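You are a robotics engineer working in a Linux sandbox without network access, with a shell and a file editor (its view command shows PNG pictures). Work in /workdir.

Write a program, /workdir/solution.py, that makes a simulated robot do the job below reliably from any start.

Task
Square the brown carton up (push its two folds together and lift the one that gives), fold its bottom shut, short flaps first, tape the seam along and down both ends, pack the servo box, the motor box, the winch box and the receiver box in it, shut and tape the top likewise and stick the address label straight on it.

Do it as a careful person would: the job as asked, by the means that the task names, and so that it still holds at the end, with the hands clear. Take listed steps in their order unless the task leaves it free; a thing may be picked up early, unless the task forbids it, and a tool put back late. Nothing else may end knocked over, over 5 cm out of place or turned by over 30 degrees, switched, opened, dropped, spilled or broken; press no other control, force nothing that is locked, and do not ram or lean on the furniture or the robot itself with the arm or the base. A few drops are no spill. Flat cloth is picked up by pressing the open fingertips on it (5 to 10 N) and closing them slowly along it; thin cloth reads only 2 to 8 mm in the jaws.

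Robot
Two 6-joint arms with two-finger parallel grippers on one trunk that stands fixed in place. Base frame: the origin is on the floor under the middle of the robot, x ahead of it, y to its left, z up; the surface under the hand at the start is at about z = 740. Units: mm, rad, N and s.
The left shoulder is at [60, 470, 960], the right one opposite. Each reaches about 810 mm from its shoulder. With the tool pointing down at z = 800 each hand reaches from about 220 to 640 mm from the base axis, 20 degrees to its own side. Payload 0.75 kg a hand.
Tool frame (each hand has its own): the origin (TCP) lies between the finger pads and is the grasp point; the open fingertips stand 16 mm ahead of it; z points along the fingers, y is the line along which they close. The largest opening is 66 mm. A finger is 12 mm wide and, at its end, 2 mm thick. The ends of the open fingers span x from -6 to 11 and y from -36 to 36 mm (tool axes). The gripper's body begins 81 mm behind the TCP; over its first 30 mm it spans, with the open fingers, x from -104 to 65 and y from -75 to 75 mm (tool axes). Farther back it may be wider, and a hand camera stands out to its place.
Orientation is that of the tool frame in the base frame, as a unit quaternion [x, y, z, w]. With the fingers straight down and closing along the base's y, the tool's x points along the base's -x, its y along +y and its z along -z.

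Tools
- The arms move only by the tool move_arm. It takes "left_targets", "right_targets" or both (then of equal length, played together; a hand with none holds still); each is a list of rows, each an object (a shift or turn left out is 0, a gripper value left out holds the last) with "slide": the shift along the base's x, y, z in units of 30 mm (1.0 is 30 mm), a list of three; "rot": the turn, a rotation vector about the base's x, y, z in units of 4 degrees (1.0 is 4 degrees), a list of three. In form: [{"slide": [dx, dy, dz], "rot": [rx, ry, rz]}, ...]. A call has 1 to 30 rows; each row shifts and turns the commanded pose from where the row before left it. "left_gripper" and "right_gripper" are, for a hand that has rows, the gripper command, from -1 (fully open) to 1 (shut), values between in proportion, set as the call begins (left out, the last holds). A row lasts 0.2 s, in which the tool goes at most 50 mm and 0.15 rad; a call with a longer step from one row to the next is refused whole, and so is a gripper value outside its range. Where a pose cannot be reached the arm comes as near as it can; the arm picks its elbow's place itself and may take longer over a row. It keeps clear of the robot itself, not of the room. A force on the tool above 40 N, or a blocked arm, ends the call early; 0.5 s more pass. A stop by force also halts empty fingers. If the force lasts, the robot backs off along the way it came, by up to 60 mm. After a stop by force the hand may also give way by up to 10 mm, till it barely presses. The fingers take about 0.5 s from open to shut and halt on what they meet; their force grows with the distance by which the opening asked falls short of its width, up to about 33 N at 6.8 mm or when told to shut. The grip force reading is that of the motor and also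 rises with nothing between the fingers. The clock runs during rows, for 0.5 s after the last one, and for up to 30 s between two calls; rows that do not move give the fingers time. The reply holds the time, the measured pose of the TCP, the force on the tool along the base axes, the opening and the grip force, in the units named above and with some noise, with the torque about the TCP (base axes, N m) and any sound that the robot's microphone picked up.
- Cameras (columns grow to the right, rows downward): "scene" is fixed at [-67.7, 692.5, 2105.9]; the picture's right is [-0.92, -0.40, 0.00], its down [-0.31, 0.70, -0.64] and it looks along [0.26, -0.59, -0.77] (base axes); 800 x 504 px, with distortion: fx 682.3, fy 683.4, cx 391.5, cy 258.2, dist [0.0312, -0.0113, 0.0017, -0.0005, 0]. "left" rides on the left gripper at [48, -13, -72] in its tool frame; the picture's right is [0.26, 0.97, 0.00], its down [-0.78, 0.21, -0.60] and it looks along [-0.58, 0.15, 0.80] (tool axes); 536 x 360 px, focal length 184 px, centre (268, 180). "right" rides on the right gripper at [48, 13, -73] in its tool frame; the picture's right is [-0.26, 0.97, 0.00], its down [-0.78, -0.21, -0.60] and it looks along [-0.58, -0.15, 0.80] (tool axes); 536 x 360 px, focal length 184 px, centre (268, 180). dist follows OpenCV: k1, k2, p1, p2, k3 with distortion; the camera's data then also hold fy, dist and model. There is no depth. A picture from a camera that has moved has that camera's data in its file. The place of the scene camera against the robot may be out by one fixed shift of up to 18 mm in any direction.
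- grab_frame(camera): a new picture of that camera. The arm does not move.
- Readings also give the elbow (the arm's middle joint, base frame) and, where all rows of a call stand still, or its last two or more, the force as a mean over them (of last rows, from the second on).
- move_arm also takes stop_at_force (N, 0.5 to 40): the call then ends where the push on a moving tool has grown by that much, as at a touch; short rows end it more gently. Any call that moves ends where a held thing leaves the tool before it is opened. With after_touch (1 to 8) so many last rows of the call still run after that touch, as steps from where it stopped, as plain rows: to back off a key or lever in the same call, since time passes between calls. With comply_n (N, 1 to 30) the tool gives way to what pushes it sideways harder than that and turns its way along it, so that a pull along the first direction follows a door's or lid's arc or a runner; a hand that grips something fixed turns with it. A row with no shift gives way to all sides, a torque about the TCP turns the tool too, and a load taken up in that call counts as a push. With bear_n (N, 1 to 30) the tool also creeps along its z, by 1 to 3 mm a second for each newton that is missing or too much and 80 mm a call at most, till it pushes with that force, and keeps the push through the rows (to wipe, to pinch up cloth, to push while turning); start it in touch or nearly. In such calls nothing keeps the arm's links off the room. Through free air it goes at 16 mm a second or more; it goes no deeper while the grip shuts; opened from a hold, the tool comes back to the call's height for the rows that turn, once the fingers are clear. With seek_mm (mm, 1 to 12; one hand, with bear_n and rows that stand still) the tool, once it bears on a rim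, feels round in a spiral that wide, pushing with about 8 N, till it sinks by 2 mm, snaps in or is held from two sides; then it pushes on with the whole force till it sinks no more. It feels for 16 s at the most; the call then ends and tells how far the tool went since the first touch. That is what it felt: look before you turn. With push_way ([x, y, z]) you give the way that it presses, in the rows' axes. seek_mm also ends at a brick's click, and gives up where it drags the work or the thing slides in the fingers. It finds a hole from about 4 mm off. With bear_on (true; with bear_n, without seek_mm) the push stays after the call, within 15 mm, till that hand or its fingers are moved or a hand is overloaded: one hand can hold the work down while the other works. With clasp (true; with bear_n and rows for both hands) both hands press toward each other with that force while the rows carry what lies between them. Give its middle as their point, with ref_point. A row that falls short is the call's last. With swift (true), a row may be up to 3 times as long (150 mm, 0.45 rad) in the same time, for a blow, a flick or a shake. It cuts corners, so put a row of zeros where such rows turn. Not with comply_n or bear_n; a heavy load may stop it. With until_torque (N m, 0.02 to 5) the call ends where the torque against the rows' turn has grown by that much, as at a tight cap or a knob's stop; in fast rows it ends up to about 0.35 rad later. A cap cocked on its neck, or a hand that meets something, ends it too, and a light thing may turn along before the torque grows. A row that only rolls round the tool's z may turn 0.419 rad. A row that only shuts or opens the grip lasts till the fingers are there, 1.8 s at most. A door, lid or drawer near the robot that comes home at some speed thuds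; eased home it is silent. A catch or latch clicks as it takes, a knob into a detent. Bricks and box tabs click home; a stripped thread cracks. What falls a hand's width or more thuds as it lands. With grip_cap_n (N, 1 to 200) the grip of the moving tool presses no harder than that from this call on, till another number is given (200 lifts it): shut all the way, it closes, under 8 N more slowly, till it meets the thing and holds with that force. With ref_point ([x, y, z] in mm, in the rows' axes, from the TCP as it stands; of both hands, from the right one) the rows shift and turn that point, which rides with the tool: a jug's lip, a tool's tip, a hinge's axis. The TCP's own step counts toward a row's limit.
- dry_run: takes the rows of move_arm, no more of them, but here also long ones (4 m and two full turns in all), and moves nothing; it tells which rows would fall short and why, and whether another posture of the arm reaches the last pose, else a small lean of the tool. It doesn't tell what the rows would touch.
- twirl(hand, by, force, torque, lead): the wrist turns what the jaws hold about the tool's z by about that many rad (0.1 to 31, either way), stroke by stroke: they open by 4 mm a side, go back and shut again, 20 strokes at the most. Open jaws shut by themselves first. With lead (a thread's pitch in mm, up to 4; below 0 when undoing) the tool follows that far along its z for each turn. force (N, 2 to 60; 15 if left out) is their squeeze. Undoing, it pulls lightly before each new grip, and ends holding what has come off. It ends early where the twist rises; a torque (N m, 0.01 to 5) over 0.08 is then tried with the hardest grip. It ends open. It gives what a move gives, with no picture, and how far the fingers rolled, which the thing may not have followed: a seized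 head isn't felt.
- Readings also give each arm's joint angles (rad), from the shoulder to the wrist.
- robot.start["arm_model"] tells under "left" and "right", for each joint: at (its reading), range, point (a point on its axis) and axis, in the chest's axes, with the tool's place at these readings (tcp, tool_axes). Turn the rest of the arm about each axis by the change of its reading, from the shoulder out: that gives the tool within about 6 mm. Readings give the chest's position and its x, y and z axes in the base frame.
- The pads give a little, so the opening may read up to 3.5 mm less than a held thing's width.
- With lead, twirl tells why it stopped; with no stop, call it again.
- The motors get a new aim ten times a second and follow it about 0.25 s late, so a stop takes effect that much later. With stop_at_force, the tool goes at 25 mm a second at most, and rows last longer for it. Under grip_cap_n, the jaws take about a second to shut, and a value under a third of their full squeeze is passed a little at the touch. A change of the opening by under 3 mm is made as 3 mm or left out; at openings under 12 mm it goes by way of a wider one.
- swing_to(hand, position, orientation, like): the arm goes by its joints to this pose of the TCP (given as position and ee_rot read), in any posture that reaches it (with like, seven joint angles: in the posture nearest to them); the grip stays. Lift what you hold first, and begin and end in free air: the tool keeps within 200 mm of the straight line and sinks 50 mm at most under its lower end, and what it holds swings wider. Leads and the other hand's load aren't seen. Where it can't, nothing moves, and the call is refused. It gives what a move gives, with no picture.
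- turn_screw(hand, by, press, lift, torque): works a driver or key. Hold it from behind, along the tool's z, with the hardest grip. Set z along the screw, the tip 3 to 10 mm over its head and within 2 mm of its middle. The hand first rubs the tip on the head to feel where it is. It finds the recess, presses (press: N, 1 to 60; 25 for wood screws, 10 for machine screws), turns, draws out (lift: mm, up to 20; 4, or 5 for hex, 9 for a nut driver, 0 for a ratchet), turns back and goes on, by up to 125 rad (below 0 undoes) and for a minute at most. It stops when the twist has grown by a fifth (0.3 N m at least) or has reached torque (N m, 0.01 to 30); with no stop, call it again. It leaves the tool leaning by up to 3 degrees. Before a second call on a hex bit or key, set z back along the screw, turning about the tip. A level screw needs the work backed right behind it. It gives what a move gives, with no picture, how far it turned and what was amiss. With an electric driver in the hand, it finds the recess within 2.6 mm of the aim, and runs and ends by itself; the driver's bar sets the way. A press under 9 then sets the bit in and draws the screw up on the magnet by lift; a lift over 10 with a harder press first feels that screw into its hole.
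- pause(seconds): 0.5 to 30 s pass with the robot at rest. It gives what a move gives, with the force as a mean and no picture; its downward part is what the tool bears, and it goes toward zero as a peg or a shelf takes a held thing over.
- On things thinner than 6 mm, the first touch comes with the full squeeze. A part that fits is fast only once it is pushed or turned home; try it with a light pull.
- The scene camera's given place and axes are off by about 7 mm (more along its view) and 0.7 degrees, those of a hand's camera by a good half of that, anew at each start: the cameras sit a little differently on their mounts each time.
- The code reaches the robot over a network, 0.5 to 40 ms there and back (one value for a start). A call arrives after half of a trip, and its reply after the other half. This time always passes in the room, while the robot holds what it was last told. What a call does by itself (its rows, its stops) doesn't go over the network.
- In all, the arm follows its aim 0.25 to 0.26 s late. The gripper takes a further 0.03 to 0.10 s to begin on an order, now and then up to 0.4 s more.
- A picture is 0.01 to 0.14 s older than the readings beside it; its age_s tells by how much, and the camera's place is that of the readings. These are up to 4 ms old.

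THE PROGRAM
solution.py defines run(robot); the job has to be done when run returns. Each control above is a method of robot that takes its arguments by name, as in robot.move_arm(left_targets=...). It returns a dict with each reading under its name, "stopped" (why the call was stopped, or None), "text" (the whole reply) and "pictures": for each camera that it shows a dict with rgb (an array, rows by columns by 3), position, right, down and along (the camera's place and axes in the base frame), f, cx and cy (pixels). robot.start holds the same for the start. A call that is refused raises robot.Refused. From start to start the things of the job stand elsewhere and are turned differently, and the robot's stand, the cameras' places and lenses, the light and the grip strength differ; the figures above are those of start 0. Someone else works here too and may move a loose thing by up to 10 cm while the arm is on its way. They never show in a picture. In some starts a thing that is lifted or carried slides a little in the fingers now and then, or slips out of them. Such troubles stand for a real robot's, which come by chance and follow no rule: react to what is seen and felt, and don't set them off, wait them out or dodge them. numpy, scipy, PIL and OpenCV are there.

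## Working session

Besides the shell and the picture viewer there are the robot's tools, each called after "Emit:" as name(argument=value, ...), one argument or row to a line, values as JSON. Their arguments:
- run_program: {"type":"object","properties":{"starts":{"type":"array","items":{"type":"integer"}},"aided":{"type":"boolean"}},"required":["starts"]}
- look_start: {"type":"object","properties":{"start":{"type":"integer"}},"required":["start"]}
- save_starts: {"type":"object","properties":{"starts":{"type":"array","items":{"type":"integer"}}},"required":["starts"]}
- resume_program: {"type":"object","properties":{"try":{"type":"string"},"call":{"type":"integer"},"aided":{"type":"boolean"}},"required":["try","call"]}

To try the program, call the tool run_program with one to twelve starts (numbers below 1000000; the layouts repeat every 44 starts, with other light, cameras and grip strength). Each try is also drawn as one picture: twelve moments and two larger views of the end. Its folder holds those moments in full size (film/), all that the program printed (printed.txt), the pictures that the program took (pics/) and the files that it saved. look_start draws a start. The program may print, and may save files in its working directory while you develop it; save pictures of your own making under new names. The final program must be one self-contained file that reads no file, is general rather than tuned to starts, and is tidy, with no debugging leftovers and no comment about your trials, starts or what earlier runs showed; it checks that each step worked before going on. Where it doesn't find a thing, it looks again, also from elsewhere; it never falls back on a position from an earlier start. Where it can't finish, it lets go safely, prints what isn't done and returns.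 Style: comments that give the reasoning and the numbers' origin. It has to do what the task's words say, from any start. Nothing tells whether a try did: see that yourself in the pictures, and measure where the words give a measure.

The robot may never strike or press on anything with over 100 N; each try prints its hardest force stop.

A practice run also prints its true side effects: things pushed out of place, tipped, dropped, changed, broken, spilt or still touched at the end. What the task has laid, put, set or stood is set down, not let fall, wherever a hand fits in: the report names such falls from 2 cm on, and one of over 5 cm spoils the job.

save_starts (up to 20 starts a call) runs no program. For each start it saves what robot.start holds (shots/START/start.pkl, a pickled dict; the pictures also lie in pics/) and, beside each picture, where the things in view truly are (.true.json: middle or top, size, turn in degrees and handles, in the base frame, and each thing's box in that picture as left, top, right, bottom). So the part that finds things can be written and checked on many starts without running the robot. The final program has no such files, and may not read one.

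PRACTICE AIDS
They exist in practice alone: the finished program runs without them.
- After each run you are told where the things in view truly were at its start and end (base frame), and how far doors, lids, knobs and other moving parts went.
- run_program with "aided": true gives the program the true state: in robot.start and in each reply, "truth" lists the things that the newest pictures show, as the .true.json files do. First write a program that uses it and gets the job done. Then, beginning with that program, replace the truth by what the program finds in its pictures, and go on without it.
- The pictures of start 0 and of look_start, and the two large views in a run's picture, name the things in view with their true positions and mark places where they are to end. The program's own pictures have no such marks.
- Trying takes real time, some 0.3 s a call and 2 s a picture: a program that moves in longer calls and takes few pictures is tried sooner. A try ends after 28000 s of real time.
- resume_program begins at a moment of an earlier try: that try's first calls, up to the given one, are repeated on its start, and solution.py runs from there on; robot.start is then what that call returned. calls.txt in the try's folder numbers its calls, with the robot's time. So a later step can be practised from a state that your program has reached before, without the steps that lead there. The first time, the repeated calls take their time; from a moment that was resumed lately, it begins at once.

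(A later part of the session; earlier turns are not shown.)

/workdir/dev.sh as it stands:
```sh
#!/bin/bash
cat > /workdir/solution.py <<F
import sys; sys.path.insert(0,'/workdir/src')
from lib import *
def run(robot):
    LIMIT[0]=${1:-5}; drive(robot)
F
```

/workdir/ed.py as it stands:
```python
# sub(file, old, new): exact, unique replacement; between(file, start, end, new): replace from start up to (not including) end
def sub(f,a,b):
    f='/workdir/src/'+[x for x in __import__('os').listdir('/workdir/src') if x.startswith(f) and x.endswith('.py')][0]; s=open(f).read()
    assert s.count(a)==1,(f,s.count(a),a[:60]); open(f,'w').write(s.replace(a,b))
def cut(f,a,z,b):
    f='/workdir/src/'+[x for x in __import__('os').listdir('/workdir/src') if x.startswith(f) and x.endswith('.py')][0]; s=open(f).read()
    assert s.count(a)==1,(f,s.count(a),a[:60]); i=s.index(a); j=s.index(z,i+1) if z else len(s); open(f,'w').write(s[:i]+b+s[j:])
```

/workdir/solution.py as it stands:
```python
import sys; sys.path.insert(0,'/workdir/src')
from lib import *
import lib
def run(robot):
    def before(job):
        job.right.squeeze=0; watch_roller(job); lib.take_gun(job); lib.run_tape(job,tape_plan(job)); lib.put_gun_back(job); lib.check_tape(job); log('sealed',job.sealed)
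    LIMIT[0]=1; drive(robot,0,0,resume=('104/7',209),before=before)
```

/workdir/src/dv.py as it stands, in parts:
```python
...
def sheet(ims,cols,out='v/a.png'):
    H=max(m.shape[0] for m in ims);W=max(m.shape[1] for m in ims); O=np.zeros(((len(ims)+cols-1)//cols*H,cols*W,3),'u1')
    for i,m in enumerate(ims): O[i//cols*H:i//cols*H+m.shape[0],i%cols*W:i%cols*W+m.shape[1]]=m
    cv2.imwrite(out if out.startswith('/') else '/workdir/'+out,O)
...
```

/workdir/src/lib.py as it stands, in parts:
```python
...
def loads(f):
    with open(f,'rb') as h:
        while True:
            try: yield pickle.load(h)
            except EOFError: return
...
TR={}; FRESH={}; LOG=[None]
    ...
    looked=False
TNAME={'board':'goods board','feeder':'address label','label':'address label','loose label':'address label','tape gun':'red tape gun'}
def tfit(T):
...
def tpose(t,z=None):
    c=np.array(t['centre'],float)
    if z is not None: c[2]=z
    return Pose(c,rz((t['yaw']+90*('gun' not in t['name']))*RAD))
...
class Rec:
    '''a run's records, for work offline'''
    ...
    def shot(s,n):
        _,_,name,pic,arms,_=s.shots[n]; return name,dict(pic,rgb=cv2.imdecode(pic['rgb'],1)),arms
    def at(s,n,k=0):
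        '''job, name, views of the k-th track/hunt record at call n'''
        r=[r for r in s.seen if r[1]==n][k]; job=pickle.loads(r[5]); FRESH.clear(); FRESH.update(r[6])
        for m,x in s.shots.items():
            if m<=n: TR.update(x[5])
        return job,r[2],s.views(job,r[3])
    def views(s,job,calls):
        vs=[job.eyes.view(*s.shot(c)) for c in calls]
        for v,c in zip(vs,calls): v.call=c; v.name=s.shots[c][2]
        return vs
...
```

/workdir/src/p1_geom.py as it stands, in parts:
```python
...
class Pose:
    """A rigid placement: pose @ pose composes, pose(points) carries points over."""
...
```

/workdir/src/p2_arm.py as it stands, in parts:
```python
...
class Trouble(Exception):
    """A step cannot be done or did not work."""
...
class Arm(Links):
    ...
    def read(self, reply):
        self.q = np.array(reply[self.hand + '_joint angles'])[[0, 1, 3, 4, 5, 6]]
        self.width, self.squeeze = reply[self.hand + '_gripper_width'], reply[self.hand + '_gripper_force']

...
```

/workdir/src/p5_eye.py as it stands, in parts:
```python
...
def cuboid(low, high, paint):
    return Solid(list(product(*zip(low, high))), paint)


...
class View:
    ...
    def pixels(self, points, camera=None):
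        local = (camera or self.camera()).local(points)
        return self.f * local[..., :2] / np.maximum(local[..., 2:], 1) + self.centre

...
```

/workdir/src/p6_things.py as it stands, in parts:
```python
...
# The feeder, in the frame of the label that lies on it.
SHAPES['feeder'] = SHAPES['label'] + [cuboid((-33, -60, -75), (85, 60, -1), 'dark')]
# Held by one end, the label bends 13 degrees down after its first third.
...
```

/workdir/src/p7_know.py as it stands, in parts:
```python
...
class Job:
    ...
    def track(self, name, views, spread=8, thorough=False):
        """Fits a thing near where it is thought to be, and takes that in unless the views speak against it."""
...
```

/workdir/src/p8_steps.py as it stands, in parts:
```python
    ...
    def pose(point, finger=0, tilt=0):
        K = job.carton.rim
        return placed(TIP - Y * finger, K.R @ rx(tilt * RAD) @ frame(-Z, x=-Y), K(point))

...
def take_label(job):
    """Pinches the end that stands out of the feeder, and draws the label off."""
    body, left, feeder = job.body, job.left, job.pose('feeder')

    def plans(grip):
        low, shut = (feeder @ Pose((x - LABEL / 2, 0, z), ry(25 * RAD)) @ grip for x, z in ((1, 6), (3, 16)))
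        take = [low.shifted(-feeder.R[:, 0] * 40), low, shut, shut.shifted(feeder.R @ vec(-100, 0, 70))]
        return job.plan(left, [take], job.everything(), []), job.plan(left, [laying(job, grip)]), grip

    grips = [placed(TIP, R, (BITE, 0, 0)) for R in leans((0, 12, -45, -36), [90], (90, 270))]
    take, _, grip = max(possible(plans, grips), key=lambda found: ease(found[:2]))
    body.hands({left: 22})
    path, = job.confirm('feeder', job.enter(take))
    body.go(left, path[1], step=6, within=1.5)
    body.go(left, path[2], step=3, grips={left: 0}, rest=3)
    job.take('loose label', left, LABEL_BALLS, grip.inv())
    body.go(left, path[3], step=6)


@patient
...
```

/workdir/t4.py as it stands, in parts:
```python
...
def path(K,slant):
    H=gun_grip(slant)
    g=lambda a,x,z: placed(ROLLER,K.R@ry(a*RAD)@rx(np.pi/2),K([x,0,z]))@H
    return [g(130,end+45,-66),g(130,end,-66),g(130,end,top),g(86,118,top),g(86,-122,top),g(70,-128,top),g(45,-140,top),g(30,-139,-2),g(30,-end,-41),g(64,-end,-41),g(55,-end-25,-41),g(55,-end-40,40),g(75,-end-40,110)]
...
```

```bash
cd /workdir; cat > t35.py <<'E'
import sys,glob; sys.path.insert(0,'src')
from lib import *
ims=[]
for a in sys.argv[1:]:
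    run,n=a.split(':'); n=int(n); r=Rec(run); k=[x for x in r.seen if x[1]>=n][0]; job,_,_=r.at(k[1])
    v=r.views(job,[n])[0]; T=r.shots[n][5]; t=T.get('address label') or TR['address label']
    P=tpose(t)
    if P.R[0,0]<0: P=P@Pose(R=rz(np.pi))
    im=r.shot(n)[1]['rgb'][:,:,::-1].astype(float); im=(255*(im/255)**0.55).astype('u1'); s=4
    im=cv2.resize(im,None,fx=s,fy=s,interpolation=cv2.INTER_CUBIC)
    for lo,hi in eval(open('/tmp/boxes').read()):
        c=np.array(list(product(*zip(lo,hi)))); px=(v.pixels(P(c))+.5)*s
        for i in range(8):
            for j in range(i):
                if bin(i^j).count('1')==1:
                    for t_ in np.linspace(0,1,12): cv2.circle(im,tuple(((v.pixels(P(c[i]+t_*(c[j]-c[i]))[None])[0]+.5)*s).astype(int)),1,(0,255,0),-1)
    m=((v.pixels(P([[10,0,-30]]))[0])*s).astype(int); H,W=im.shape[:2]; x=np.clip(m[0]-300,0,W-600); y=np.clip(m[1]-250,0,H-500)
    im=im[y:y+500,x:x+600].copy(); cv2.putText(im,a,(4,14),0,.5,(0,255,255)); ims.append(im)
sheet(ims,3)
E
echo "[((-33,-60,-75),(85,60,-1))]" > /tmp/boxes; python t35.py 104/5:496 104/5:528 104/1:77 103/19:569 103/19:512 100/17:727
```

```text
(no output)
```

View /workdir/v/a.png

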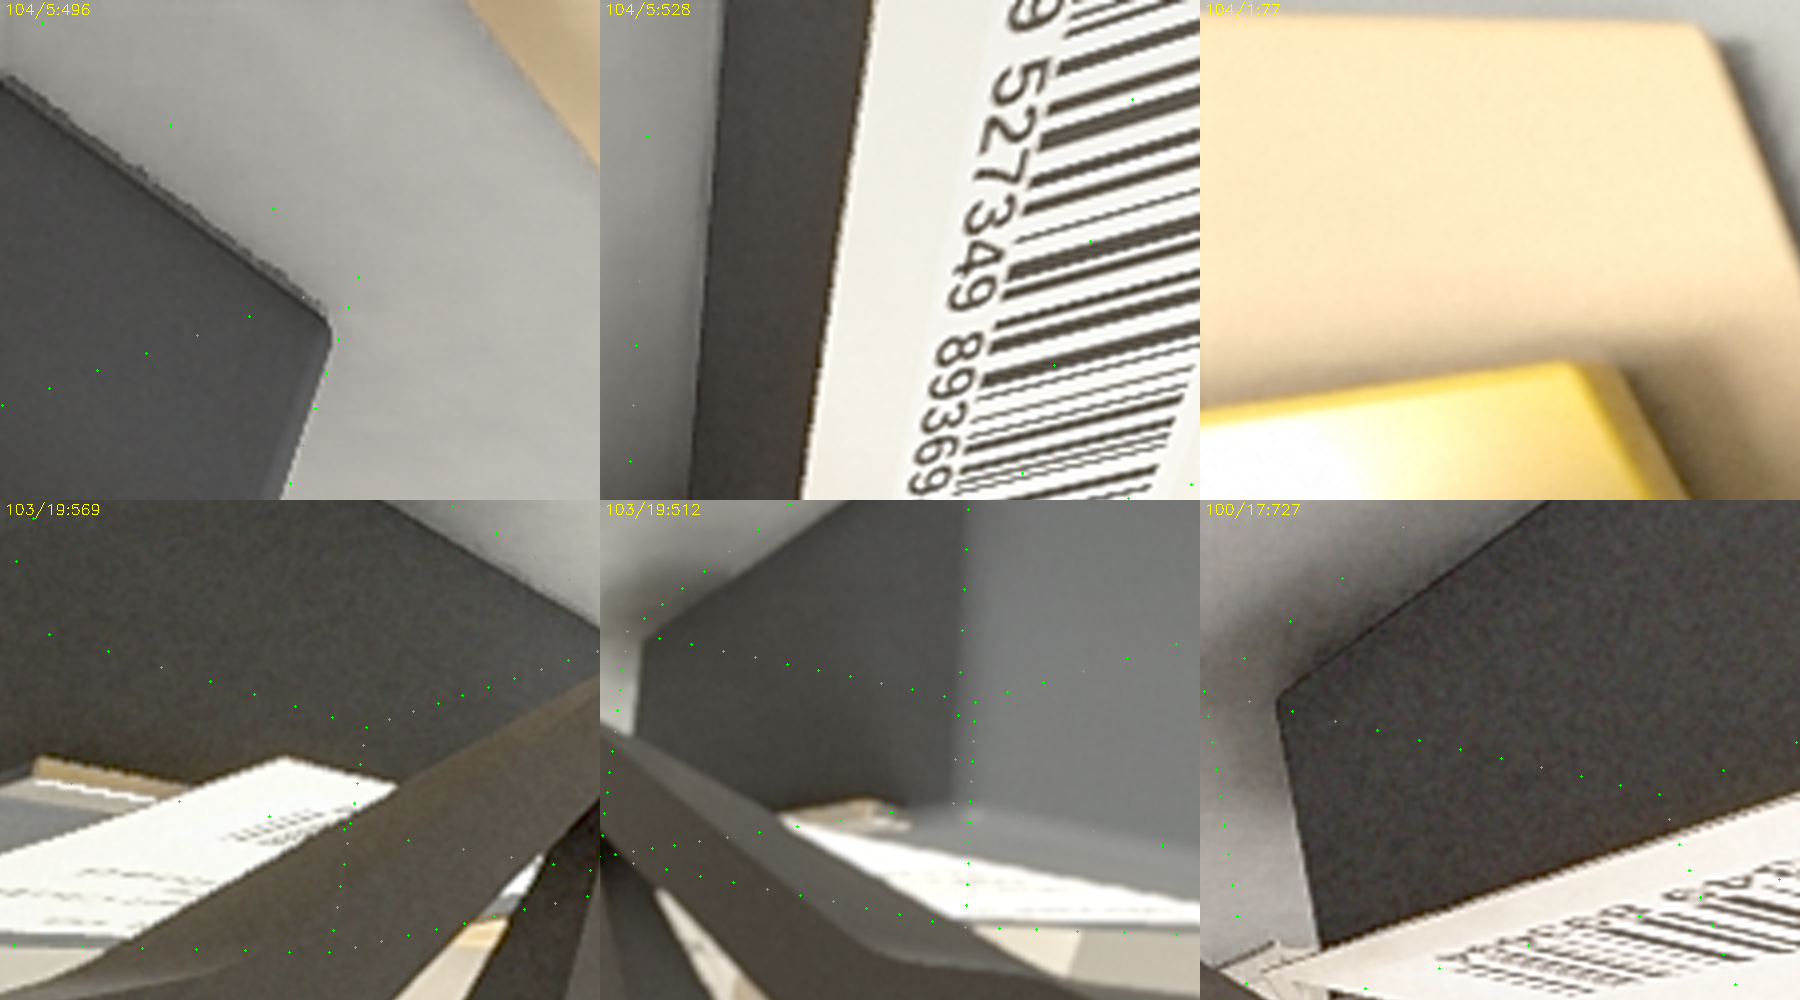

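```bash
cd /workdir; sed -i 's/s=4$/s=2/; s/np.linspace(0,1,12)/np.linspace(0,1,24)/' t35.py; echo "[((-23,-60,-75),(85,60,-1)),((-33,-44,-5),(-23,44,-1))]" > /tmp/boxes; python t35.py 104/5:769 103/2:615 104/5:118 103/2:95 103/2:411 103/2:523 103/19:755 100/17:612 103/2:880
```

```text
(no output)
```

View /workdir/v/a.png

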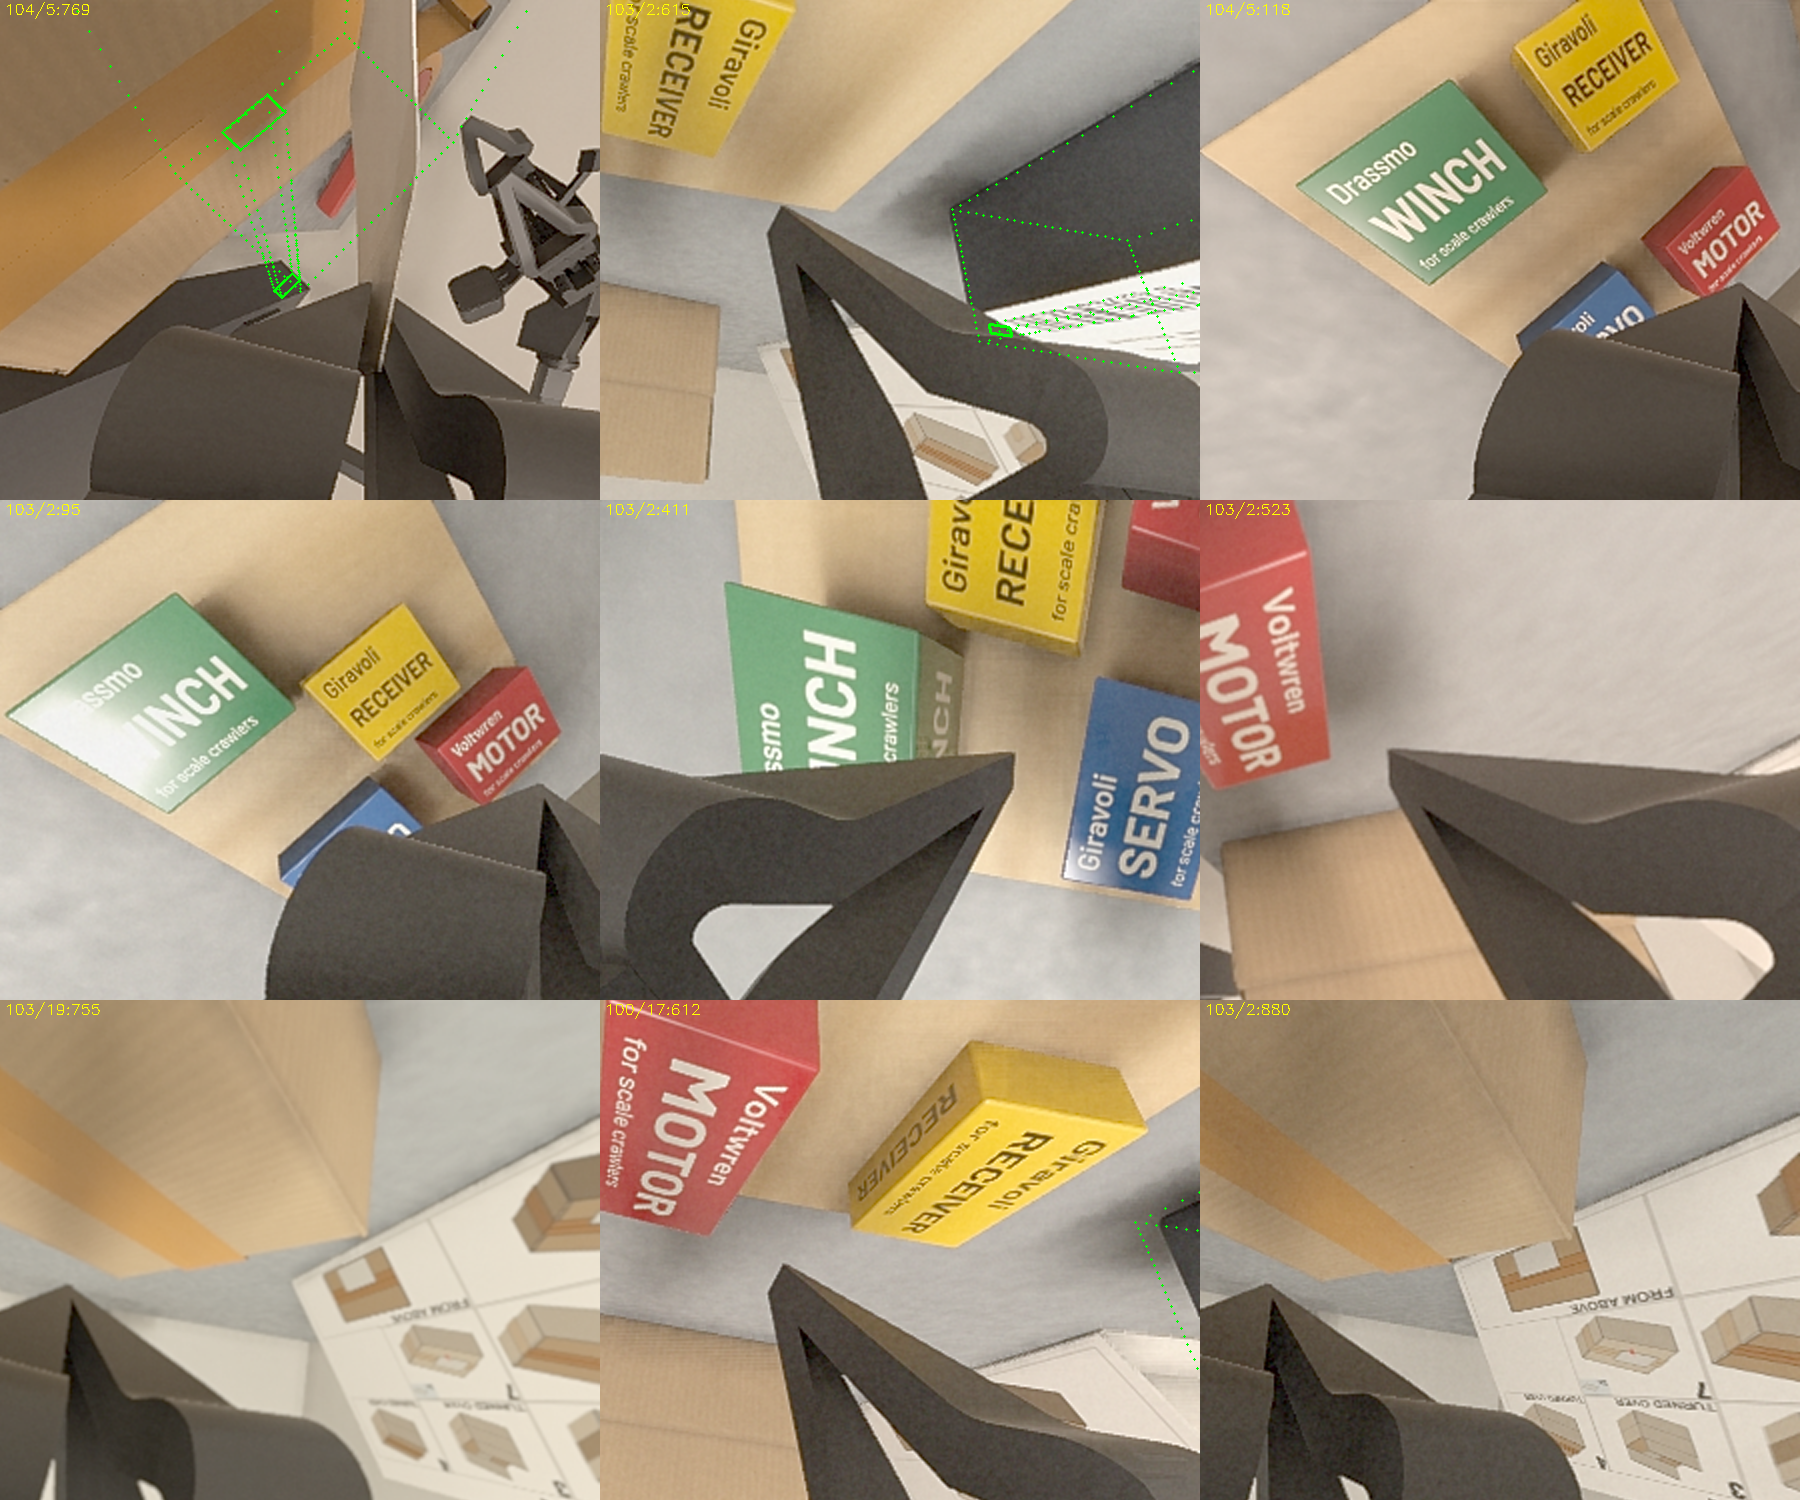

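```bash
cd /workdir; cat > t36.py <<'E'
import sys,glob; sys.path.insert(0,'src')
from lib import *
import lib
cases=[]
for run in ('097/11','097/14','097/3','100/14','100/17','103/19','103/2','103/6','104/5'):
    r=Rec(run)
    for s in r.seen:
        if s[0]=='track' and s[2]=='feeder':
            job,name,views=r.at(s[1],[x for x in r.seen if x[1]==s[1]].index(s)); cases.append((run,s[1],pickle.dumps(job),views,dict(FRESH)))
def body(x0,plate=None,top=-1): return SHAPES['label']+[cuboid((x0,-60,-75),(85,60,top),'dark')]+([cuboid(*plate,'dark')] if plate else [])
for nm,m in {'old':body(-33),'-27':body(-27),'-25':body(-25),'-23':body(-23),'-21':body(-21),'-23p':body(-23,((-33,-44,-4),(-23,44,-1)))}.items():
    SHAPES['feeder']=m; out=[]; parts=[]
    for run,n,j,views,F in cases:
        job=pickle.loads(j); mt=job.track('feeder',views,8); e=job.pose('feeder').p-F['address label']['centre']-job.gauge if 'address label' in F else vec(0,0,0); out.append(round(e[0])); parts.append(mt.part)
    print(nm,out,round(np.mean(parts),3),flush=True)
E
python t36.py; python t35.py 104/5:750 104/5:743 103/19:800 100/17:973 103/2:920 104/5:751
```

```text
old [2, 7, -2, -2, -1, -1, 1, 2, 8, 10, -1, 12, 3, 0, -1, -3, -3, 5, 8] 0.85
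-27 [3, 4, -2, 2, 0, 0, -2, -1, 3, 4, 0, 6, 6, 0, 3, -3, -2, 0, 2] 0.929
-25 [3, 3, -2, 1, -1, 0, -2, -2, 2, 2, 1, 4, 4, 1, 1, -3, -2, -2, 0] 0.948
-23 [2, 1, -2, -1, -1, -1, -3, -2, 1, 1, 0, 3, 3, 0, 0, -3, -3, -3, -2] 0.95
-21 [1, 0, -2, -2, -2, -1, -3, -3, 0, -1, 0, 1, 2, -1, -1, -3, -4, -5, -4] 0.944
-23p [2, 1, -2, -1, -1, -1, -3, -2, 1, 1, 0, 3, 3, 0, 0, -3, -3, -3, -2] 0.947
```

View /workdir/v/a.png

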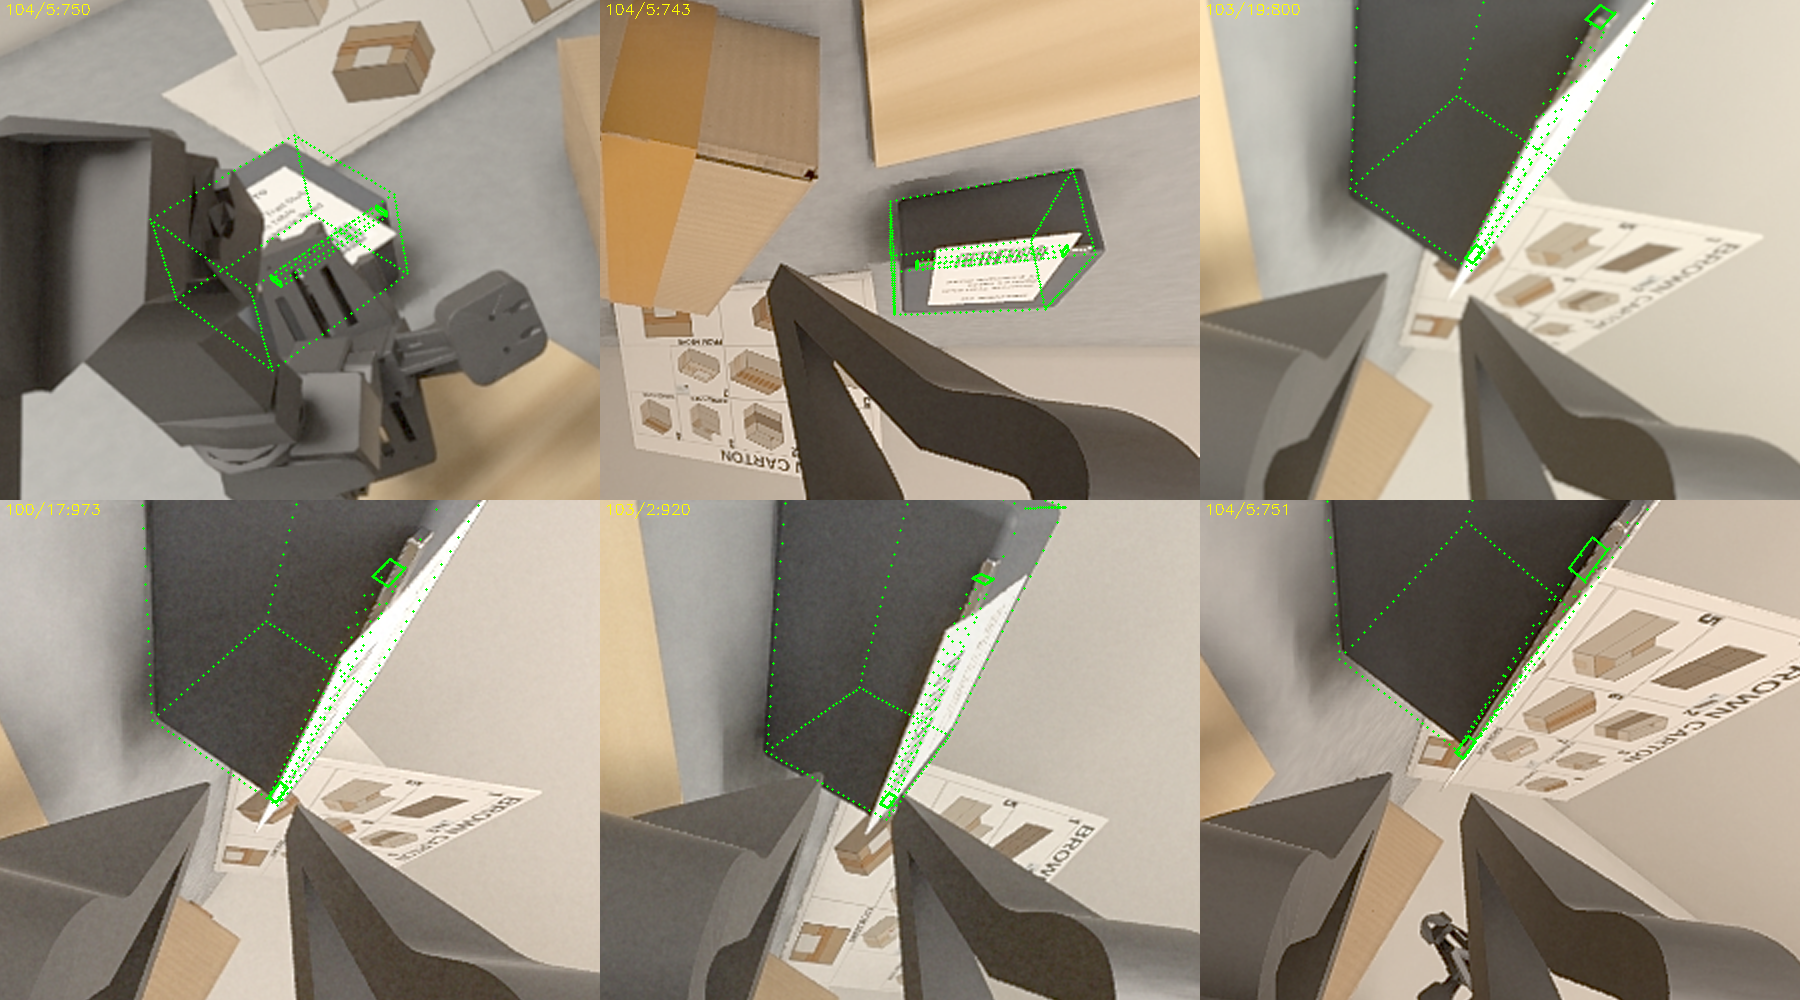

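```bash
cd /workdir; cat > /tmp/e.py <<'E'
from ed import *
sub('p6',"cuboid((-33, -60, -75), (85, 60, -1), 'dark')","cuboid((-23.5, -60, -75), (85, 60, -1), 'dark')")
sub('p8',"""    body.go(left, path[2], step=3, grips={left: 0}, rest=3)
""","""    body.go(left, path[2], step=3, grips={left: 0}, rest=3)
    # The label reads as nothing; the feeder's lip, 10 mm behind the fingertips' place, is 5 mm thick.
    if left.width > 2:
        raise Trouble('the jaws have caught the feeder')
""")
E
python /tmp/e.py
./dev.sh 7; rm -rf old/src_112; cp -r src old/src_112
(SRC=/workdir/old/src_112 FUZZ=1 ST=1,10 nohup python mock.py $(seq 100 139) > /tmp/fuzz.txt 2>&1 &) ; sleep 45; tail -5 /tmp/fuzz.txt
```

```text
248 t587 pack_box receiver box
     right room 6 (178, 32, 0) slack 106 q5 1.9
259 t612 shift_carton [362,-145] 
266 t623 fold_shorts
273 t642 fold_first_long
```

Emit:
run_program(
  starts=[8,9,10,12],
  aided=true,
)

```text
start 8: the program ran to its end; ended at 1860 s after 1267 calls; force stops 0; side effects: none; picture: runs/112_start8/film.png
truly, at the start (base frame, mm): brown carton middle [459.0, -171.0, 742.0], turned -95.0 degrees; servo box middle [376.0, 163.0, 765.0], turned -87.0 degrees; brown carton inside top [415.0, -167.0, 828.0], turned -95.0 degrees; motor box middle [382.0, 63.0, 769.0], turned -87.0 degrees; winch box middle [470.0, 168.0, 767.0], turned -87.0 degrees; receiver box middle [476.0, 68.0, 761.0], turned -87.0 degrees; address label middle [619.0, 82.0, 815.0], turned -90.0 degrees; brown carton left bottom flap middle [373.0, -128.0, 749.0], turned to 0.0 degrees (shut 90.0, open 0.0); brown carton front bottom flap middle [366.0, -163.0, 742.0], turned to 0.0 degrees (shut 90.0, open 0.0); goods board middle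 [426.0, 116.0, 744.0], turned -87.0 degrees; brown carton left wall middle [462.0, -136.0, 749.0], turned to 2.0 degrees (shut 90.0, open 0.0); brown carton back bottom flap middle [352.0, -332.0, 752.0], turned to 0.0 degrees (shut 90.0, open 0.0); brown carton back wall middle [445.0, -340.0, 752.0], turned to 178.0 degrees (shut 90.0, open 0.0); brown carton left top flap middle [552.0, -143.0, 749.0], turned to 0.0 degrees (shut 90.0, open 0.0); brown carton right bottom flap middle [353.0, -368.0, 745.0], turned to -0.0 degrees (shut 90.0, open 0.0); brown carton front top flap middle [553.0, -178.0, 742.0], turned to 0.0 degrees (shut 90.0, open 0.0)
truly, at the end (base frame, mm): brown carton middle [493.0, -86.0, 792.0], turned -34.0 degrees; address label middle [468.0, -122.0, 845.0], turned -124.0 degrees; red tape gun middle [579.0, -544.0, 769.0], turned 14.0 degrees; brown carton back wall middle [396.0, -231.0, 792.0], turned to 90.8 degrees (shut 90.0, open 0.0); brown carton back top flap middle [421.0, -195.0, 843.0], turned to 89.8 degrees (shut 90.0, open 0.0); brown carton right top flap middle [509.0, -204.0, 839.0], turned to 89.9 degrees (shut 90.0, open 0.0)
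truly, parts that move: brown carton left bottom flap turns from 90 (shut) to 0 (open) degrees: 0 at the start, -30.5 to 97.8 on the way, 89.7 at the end; brown carton front bottom flap turns from 90 (shut) to 0 (open) degrees: 0 at the start, -1.5 to 90.3 on the way, 90 at the end; brown carton left wall turns from 90 (shut) to 0 (open) degrees: 2 at the start, 2 to 135 on the way, 89.2 at the end; brown carton back bottom flap turns from 90 (shut) to 0 (open) degrees: 0 at the start, -15.5 to 90.3 on the way, 90 at the end; brown carton back wall turns from 90 (shut) to 0 (open) degrees: 178 at the start, 45 to 178 on the way, 90.8 at the end; brown carton left top flap turns from 90 (shut) to 0 (open) degrees: 0 at the start, -0.1 to 90.6 on the way, 89.9 at the end; brown carton right bottom flap turns from 90 (shut) to 0 (open) degrees: -0 at the start, -2.1 to 104.4 on the way, 89.7 at the end; brown carton front top flap turns from 90 (shut) to 0 (open) degrees: 0 at the start, -17.3 to 90.3 on the way, 90.2 at the end
DONE

start 9: the program ran to its end; ended at 1970 s after 1338 calls; force stops 0; side effects: none; picture: runs/112_start9/film.png
truly, at the start (base frame, mm): servo box middle [343.0, 157.0, 765.0], turned -90.0 degrees; brown carton inside top [400.0, -148.0, 828.0], turned -90.0 degrees; motor box middle [343.0, 57.0, 769.0], turned -90.0 degrees; winch box middle [437.0, 157.0, 767.0], turned -90.0 degrees; receiver box middle [437.0, 57.0, 761.0], turned -90.0 degrees; address label middle [569.0, 82.0, 815.0], turned -90.0 degrees; goods board middle [390.0, 107.0, 744.0], turned -90.0 degrees; brown carton left bottom flap middle [355.0, -113.0, 749.0], turned to 0.0 degrees (shut 90.0, open 0.0); brown carton left wall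 middle [445.0, -113.0, 749.0], turned to 2.0 degrees (shut 90.0, open 0.0); label feeder middle [595.0, 82.0, 777.0], turned -90.0 degrees; brown carton front bottom flap middle [351.0, -148.0, 742.0], turned to 0.0 degrees (shut 90.0, open 0.0); brown carton left top flap middle [535.0, -113.0, 749.0], turned to 0.0 degrees (shut 90.0, open 0.0); brown carton front top flap middle [539.0, -148.0, 742.0], turned to 0.0 degrees (shut 90.0, open 0.0); brown carton back bottom flap middle [351.0, -318.0, 752.0], turned to 0.0 degrees (shut 90.0, open 0.0); brown carton right bottom flap middle [355.0, -353.0, 745.0], turned to -0.0 degrees (shut 90.0, open 0.0); brown carton back wall middle [445.0, -318.0, 752.0], turned to 178.0 degrees (shut 90.0, open 0.0)
truly, at the end (base frame, mm): brown carton middle [461.0, -112.0, 792.0], turned -38.0 degrees; address label middle [434.0, -149.0, 845.0], turned -128.0 degrees; red tape gun middle [473.0, -546.0, 769.0], turned 11.0 degrees; brown carton back top flap middle [381.0, -216.0, 843.0], turned to 89.8 degrees (shut 90.0, open 0.0); brown carton back wall middle [355.0, -250.0, 792.0], turned to 90.4 degrees (shut 90.0, open 0.0); brown carton right top flap middle [470.0, -230.0, 839.0], turned to 89.9 degrees (shut 90.0, open 0.0); brown carton right wall middle [504.0, -256.0, 792.0], turned to 89.6 degrees (shut 90.0, open 0.0); brown carton back bottom flap middle [381.0, -216.0, 742.0], turned to 90.0 degrees (shut 90.0, open 0.0); brown carton front top flap middle [434.0, -146.0, 843.0], turned to 90.2 degrees (shut 90.0, open 0.0); brown carton left top flap middle [346.0, -133.0, 839.0], turned to 89.9 degrees (shut 90.0, open 0.0)
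truly, parts that move: brown carton left bottom flap turns from 90 (shut) to 0 (open) degrees: 0 at the start, -38.4 to 95 on the way, 89.7 at the end; brown carton left wall turns from 90 (shut) to 0 (open) degrees: 2 at the start, 2 to 135 on the way, 89.6 at the end; brown carton front bottom flap turns from 90 (shut) to 0 (open) degrees: 0 at the start, -0.5 to 90.3 on the way, 90 at the end; brown carton left top flap turns from 90 (shut) to 0 (open) degrees: 0 at the start, 0 to 90 on the way, 89.9 at the end; brown carton front top flap turns from 90 (shut) to 0 (open) degrees: 0 at the start, -15.5 to 90.3 on the way, 90.2 at the end; brown carton back bottom flap turns from 90 (shut) to 0 (open) degrees: 0 at the start, -15.2 to 90.3 on the way, 90 at the end; brown carton right bottom flap turns from 90 (shut) to 0 (open) degrees: -0 at the start, -0.9 to 106.4 on the way, 89.7 at the end; brown carton back wall turns from 90 (shut) to 0 (open) degrees: 178 at the start, 45 to 178 on the way, 90.4 at the end
DONE

start 10: the program ran to its end; ended at 2305 s after 1575 calls; force stops 1, the hardest at 40 N; side effects: none; picture: runs/112_start10/film.png
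truly, at the start (base frame, mm): brown carton middle [374.0, -205.0, 742.0], turned -96.0 degrees; servo box middle [294.0, 114.0, 765.0], turned -93.0 degrees; brown carton inside top [330.0, -201.0, 828.0], turned -96.0 degrees; motor box middle [289.0, 14.0, 769.0], turned -93.0 degrees; winch box middle [388.0, 109.0, 767.0], turned -93.0 degrees; receiver box middle [383.0, 9.0, 761.0], turned -93.0 degrees; address label middle [528.0, 45.0, 815.0], turned -97.0 degrees; brown carton left wall middle [377.0, -170.0, 749.0], turned to 2.0 degrees (shut 90.0, open 0.0); brown carton left bottom flap middle [288.0, -161.0, 749.0], turned to 0.0 degrees (shut 90.0, open 0.0); brown carton front bottom flap middle [281.0, -196.0, 742.0], turned to 0.0 degrees (shut 90.0, open 0.0); brown carton left top flap middle [467.0, -179.0, 749.0], turned to 0.0 degrees (shut 90.0, open 0.0); brown carton front top flap middle [467.0, -214.0, 742.0], turned to 0.0 degrees (shut 90.0, open 0.0); brown carton back wall middle [357.0, -374.0, 752.0], turned to 178.0 degrees (shut 90.0, open 0.0); brown carton back bottom flap middle [264.0, -365.0, 752.0], turned to 0.0 degrees (shut 90.0, open 0.0); goods board middle [339.0, 61.0, 744.0], turned -93.0 degrees; brown carton back top flap middle [451.0, -383.0, 752.0], turned to 0.0 degrees (shut 90.0, open 0.0)
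truly, at the end (base frame, mm): brown carton middle [299.0, -281.0, 876.0], turned -37.0 degrees; servo box middle [294.0, 114.0, 765.0], turned -93.0 degrees; brown carton inside top [351.0, -211.0, 921.0], turned -37.0 degrees; motor box middle [289.0, 14.0, 769.0], turned -93.0 degrees; winch box middle [388.0, 109.0, 767.0], turned -93.0 degrees; receiver box middle [388.0, 14.0, 761.0], turned -93.0 degrees; address label middle [528.0, 45.0, 815.0], turned -97.0 degrees; brown carton left bottom flap middle [290.0, -168.0, 923.0], turned to 90.0 degrees (shut 90.0, open 0.0); brown carton back bottom flap middle [382.0, -180.0, 927.0], turned to 90.3 degrees (shut 90.0, open 0.0); red tape gun middle [401.0, -595.0, 769.0], turned 28.0 degrees; brown carton front bottom flap middle [325.0, -246.0, 927.0], turned to 90.1 degrees (shut 90.0, open 0.0); brown carton back wall middle [408.0, -145.0, 876.0], turned to 92.3 degrees (shut 90.0, open 0.0); brown carton left wall middle [256.0, -140.0, 876.0], turned to 87.7 degrees (shut 90.0, open 0.0); brown carton left top flap middle [256.0, -140.0, 787.0], turned to 0.0 degrees (shut 90.0, open 0.0); brown carton back top flap middle [408.0, -145.0, 783.0], turned to -0.6 degrees (shut 90.0, open 0.0); goods board middle [339.0, 61.0, 744.0], turned -93.0 degrees
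truly, parts that move: brown carton left wall turns from 90 (shut) to 0 (open) degrees: 2 at the start, 2 to 113.4 on the way, 87.7 at the end; brown carton left bottom flap turns from 90 (shut) to 0 (open) degrees: 0 at the start, -42.3 to 98.1 on the way, 90 at the end; brown carton front bottom flap turns from 90 (shut) to 0 (open) degrees: 0 at the start, -0.4 to 90.3 on the way, 90.1 at the end; brown carton left top flap turns from 90 (shut) to 0 (open) degrees: 0 at the start, 0 to 0.2 on the way, 0 at the end; brown carton front top flap turns from 90 (shut) to 0 (open) degrees: 0 at the start, -6.4 to 4.2 on the way, 4.1 at the end; brown carton back wall turns from 90 (shut) to 0 (open) degrees: 178 at the start, 45 to 178 on the way, 92.3 at the end; brown carton back bottom flap turns from 90 (shut) to 0 (open) degrees: 0 at the start, -14.2 to 90.3 on the way, 90.3 at the end; brown carton back top flap turns from 90 (shut) to 0 (open) degrees: 0 at the start, -3.6 to 8.6 on the way, -0.6 at the end
FAILED Trouble('one of its steps fails again and again')

start 12: the program ran to its end; ended at 1527 s after 1082 calls; force stops 1, the hardest at 40 N; side effects: none; picture: runs/112_start12/film.png
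truly, at the start (base frame, mm): brown carton middle [417.0, -164.0, 742.0], turned -89.0 degrees; servo box middle [333.0, 158.0, 765.0], turned -87.0 degrees; brown carton inside top [373.0, -165.0, 828.0], turned -89.0 degrees; motor box middle [338.0, 58.0, 769.0], turned -87.0 degrees; winch box middle [427.0, 162.0, 767.0], turned -87.0 degrees; receiver box middle [432.0, 62.0, 761.0], turned -87.0 degrees; address label middle [569.0, 82.0, 815.0], turned -90.0 degrees; brown carton left bottom flap middle [327.0, -130.0, 749.0], turned to 0.0 degrees (shut 90.0, open 0.0); brown carton front bottom flap middle [323.0, -165.0, 742.0], turned to 0.0 degrees (shut 90.0, open 0.0); brown carton left wall middle [417.0, -129.0, 749.0], turned to 2.0 degrees (shut 90.0, open 0.0); goods board middle [383.0, 110.0, 744.0], turned -87.0 degrees; brown carton left top flap middle [507.0, -127.0, 749.0], turned to 0.0 degrees (shut 90.0, open 0.0); brown carton back bottom flap middle [326.0, -335.0, 752.0], turned to 0.0 degrees (shut 90.0, open 0.0); brown carton front top flap middle [511.0, -162.0, 742.0], turned to 0.0 degrees (shut 90.0, open 0.0); brown carton back wall middle [420.0, -334.0, 752.0], turned to 178.0 degrees (shut 90.0, open 0.0); brown carton right bottom flap middle [331.0, -370.0, 745.0], turned to -0.0 degrees (shut 90.0, open 0.0)
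truly, at the end (base frame, mm): brown carton middle [349.0, -214.0, 792.0], turned 144.0 degrees; address label middle [423.0, -109.0, 845.0], turned -125.0 degrees; red tape gun middle [558.0, -529.0, 769.0], turned 8.0 degrees; brown carton front top flap middle [375.0, -179.0, 843.0], turned to 90.1 degrees (shut 90.0, open 0.0); brown carton left top flap middle [461.0, -190.0, 839.0], turned to 89.9 degrees (shut 90.0, open 0.0); brown carton left wall middle [497.0, -214.0, 792.0], turned to 88.2 degrees (shut 90.0, open 0.0)
truly, parts that move: brown carton left bottom flap turns from 90 (shut) to 0 (open) degrees: 0 at the start, -42.4 to 99.5 on the way, 89.7 at the end; brown carton front bottom flap turns from 90 (shut) to 0 (open) degrees: 0 at the start, -1.5 to 90.3 on the way, 90 at the end; brown carton left wall turns from 90 (shut) to 0 (open) degrees: 2 at the start, 2 to 114.4 on the way, 88.2 at the end; brown carton left top flap turns from 90 (shut) to 0 (open) degrees: 0 at the start, 0 to 105.3 on the way, 89.9 at the end; brown carton back bottom flap turns from 90 (shut) to 0 (open) degrees: 0 at the start, -14.3 to 90.3 on the way, 90 at the end; brown carton front top flap turns from 90 (shut) to 0 (open) degrees: 0 at the start, -17.3 to 90.3 on the way, 90.1 at the end; brown carton back wall turns from 90 (shut) to 0 (open) degrees: 178 at the start, 45 to 178 on the way, 91.8 at the end; brown carton right bottom flap turns from 90 (shut) to 0 (open) degrees: -0 at the start, -6 to 105.7 on the way, 89.7 at the end
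DONE
```

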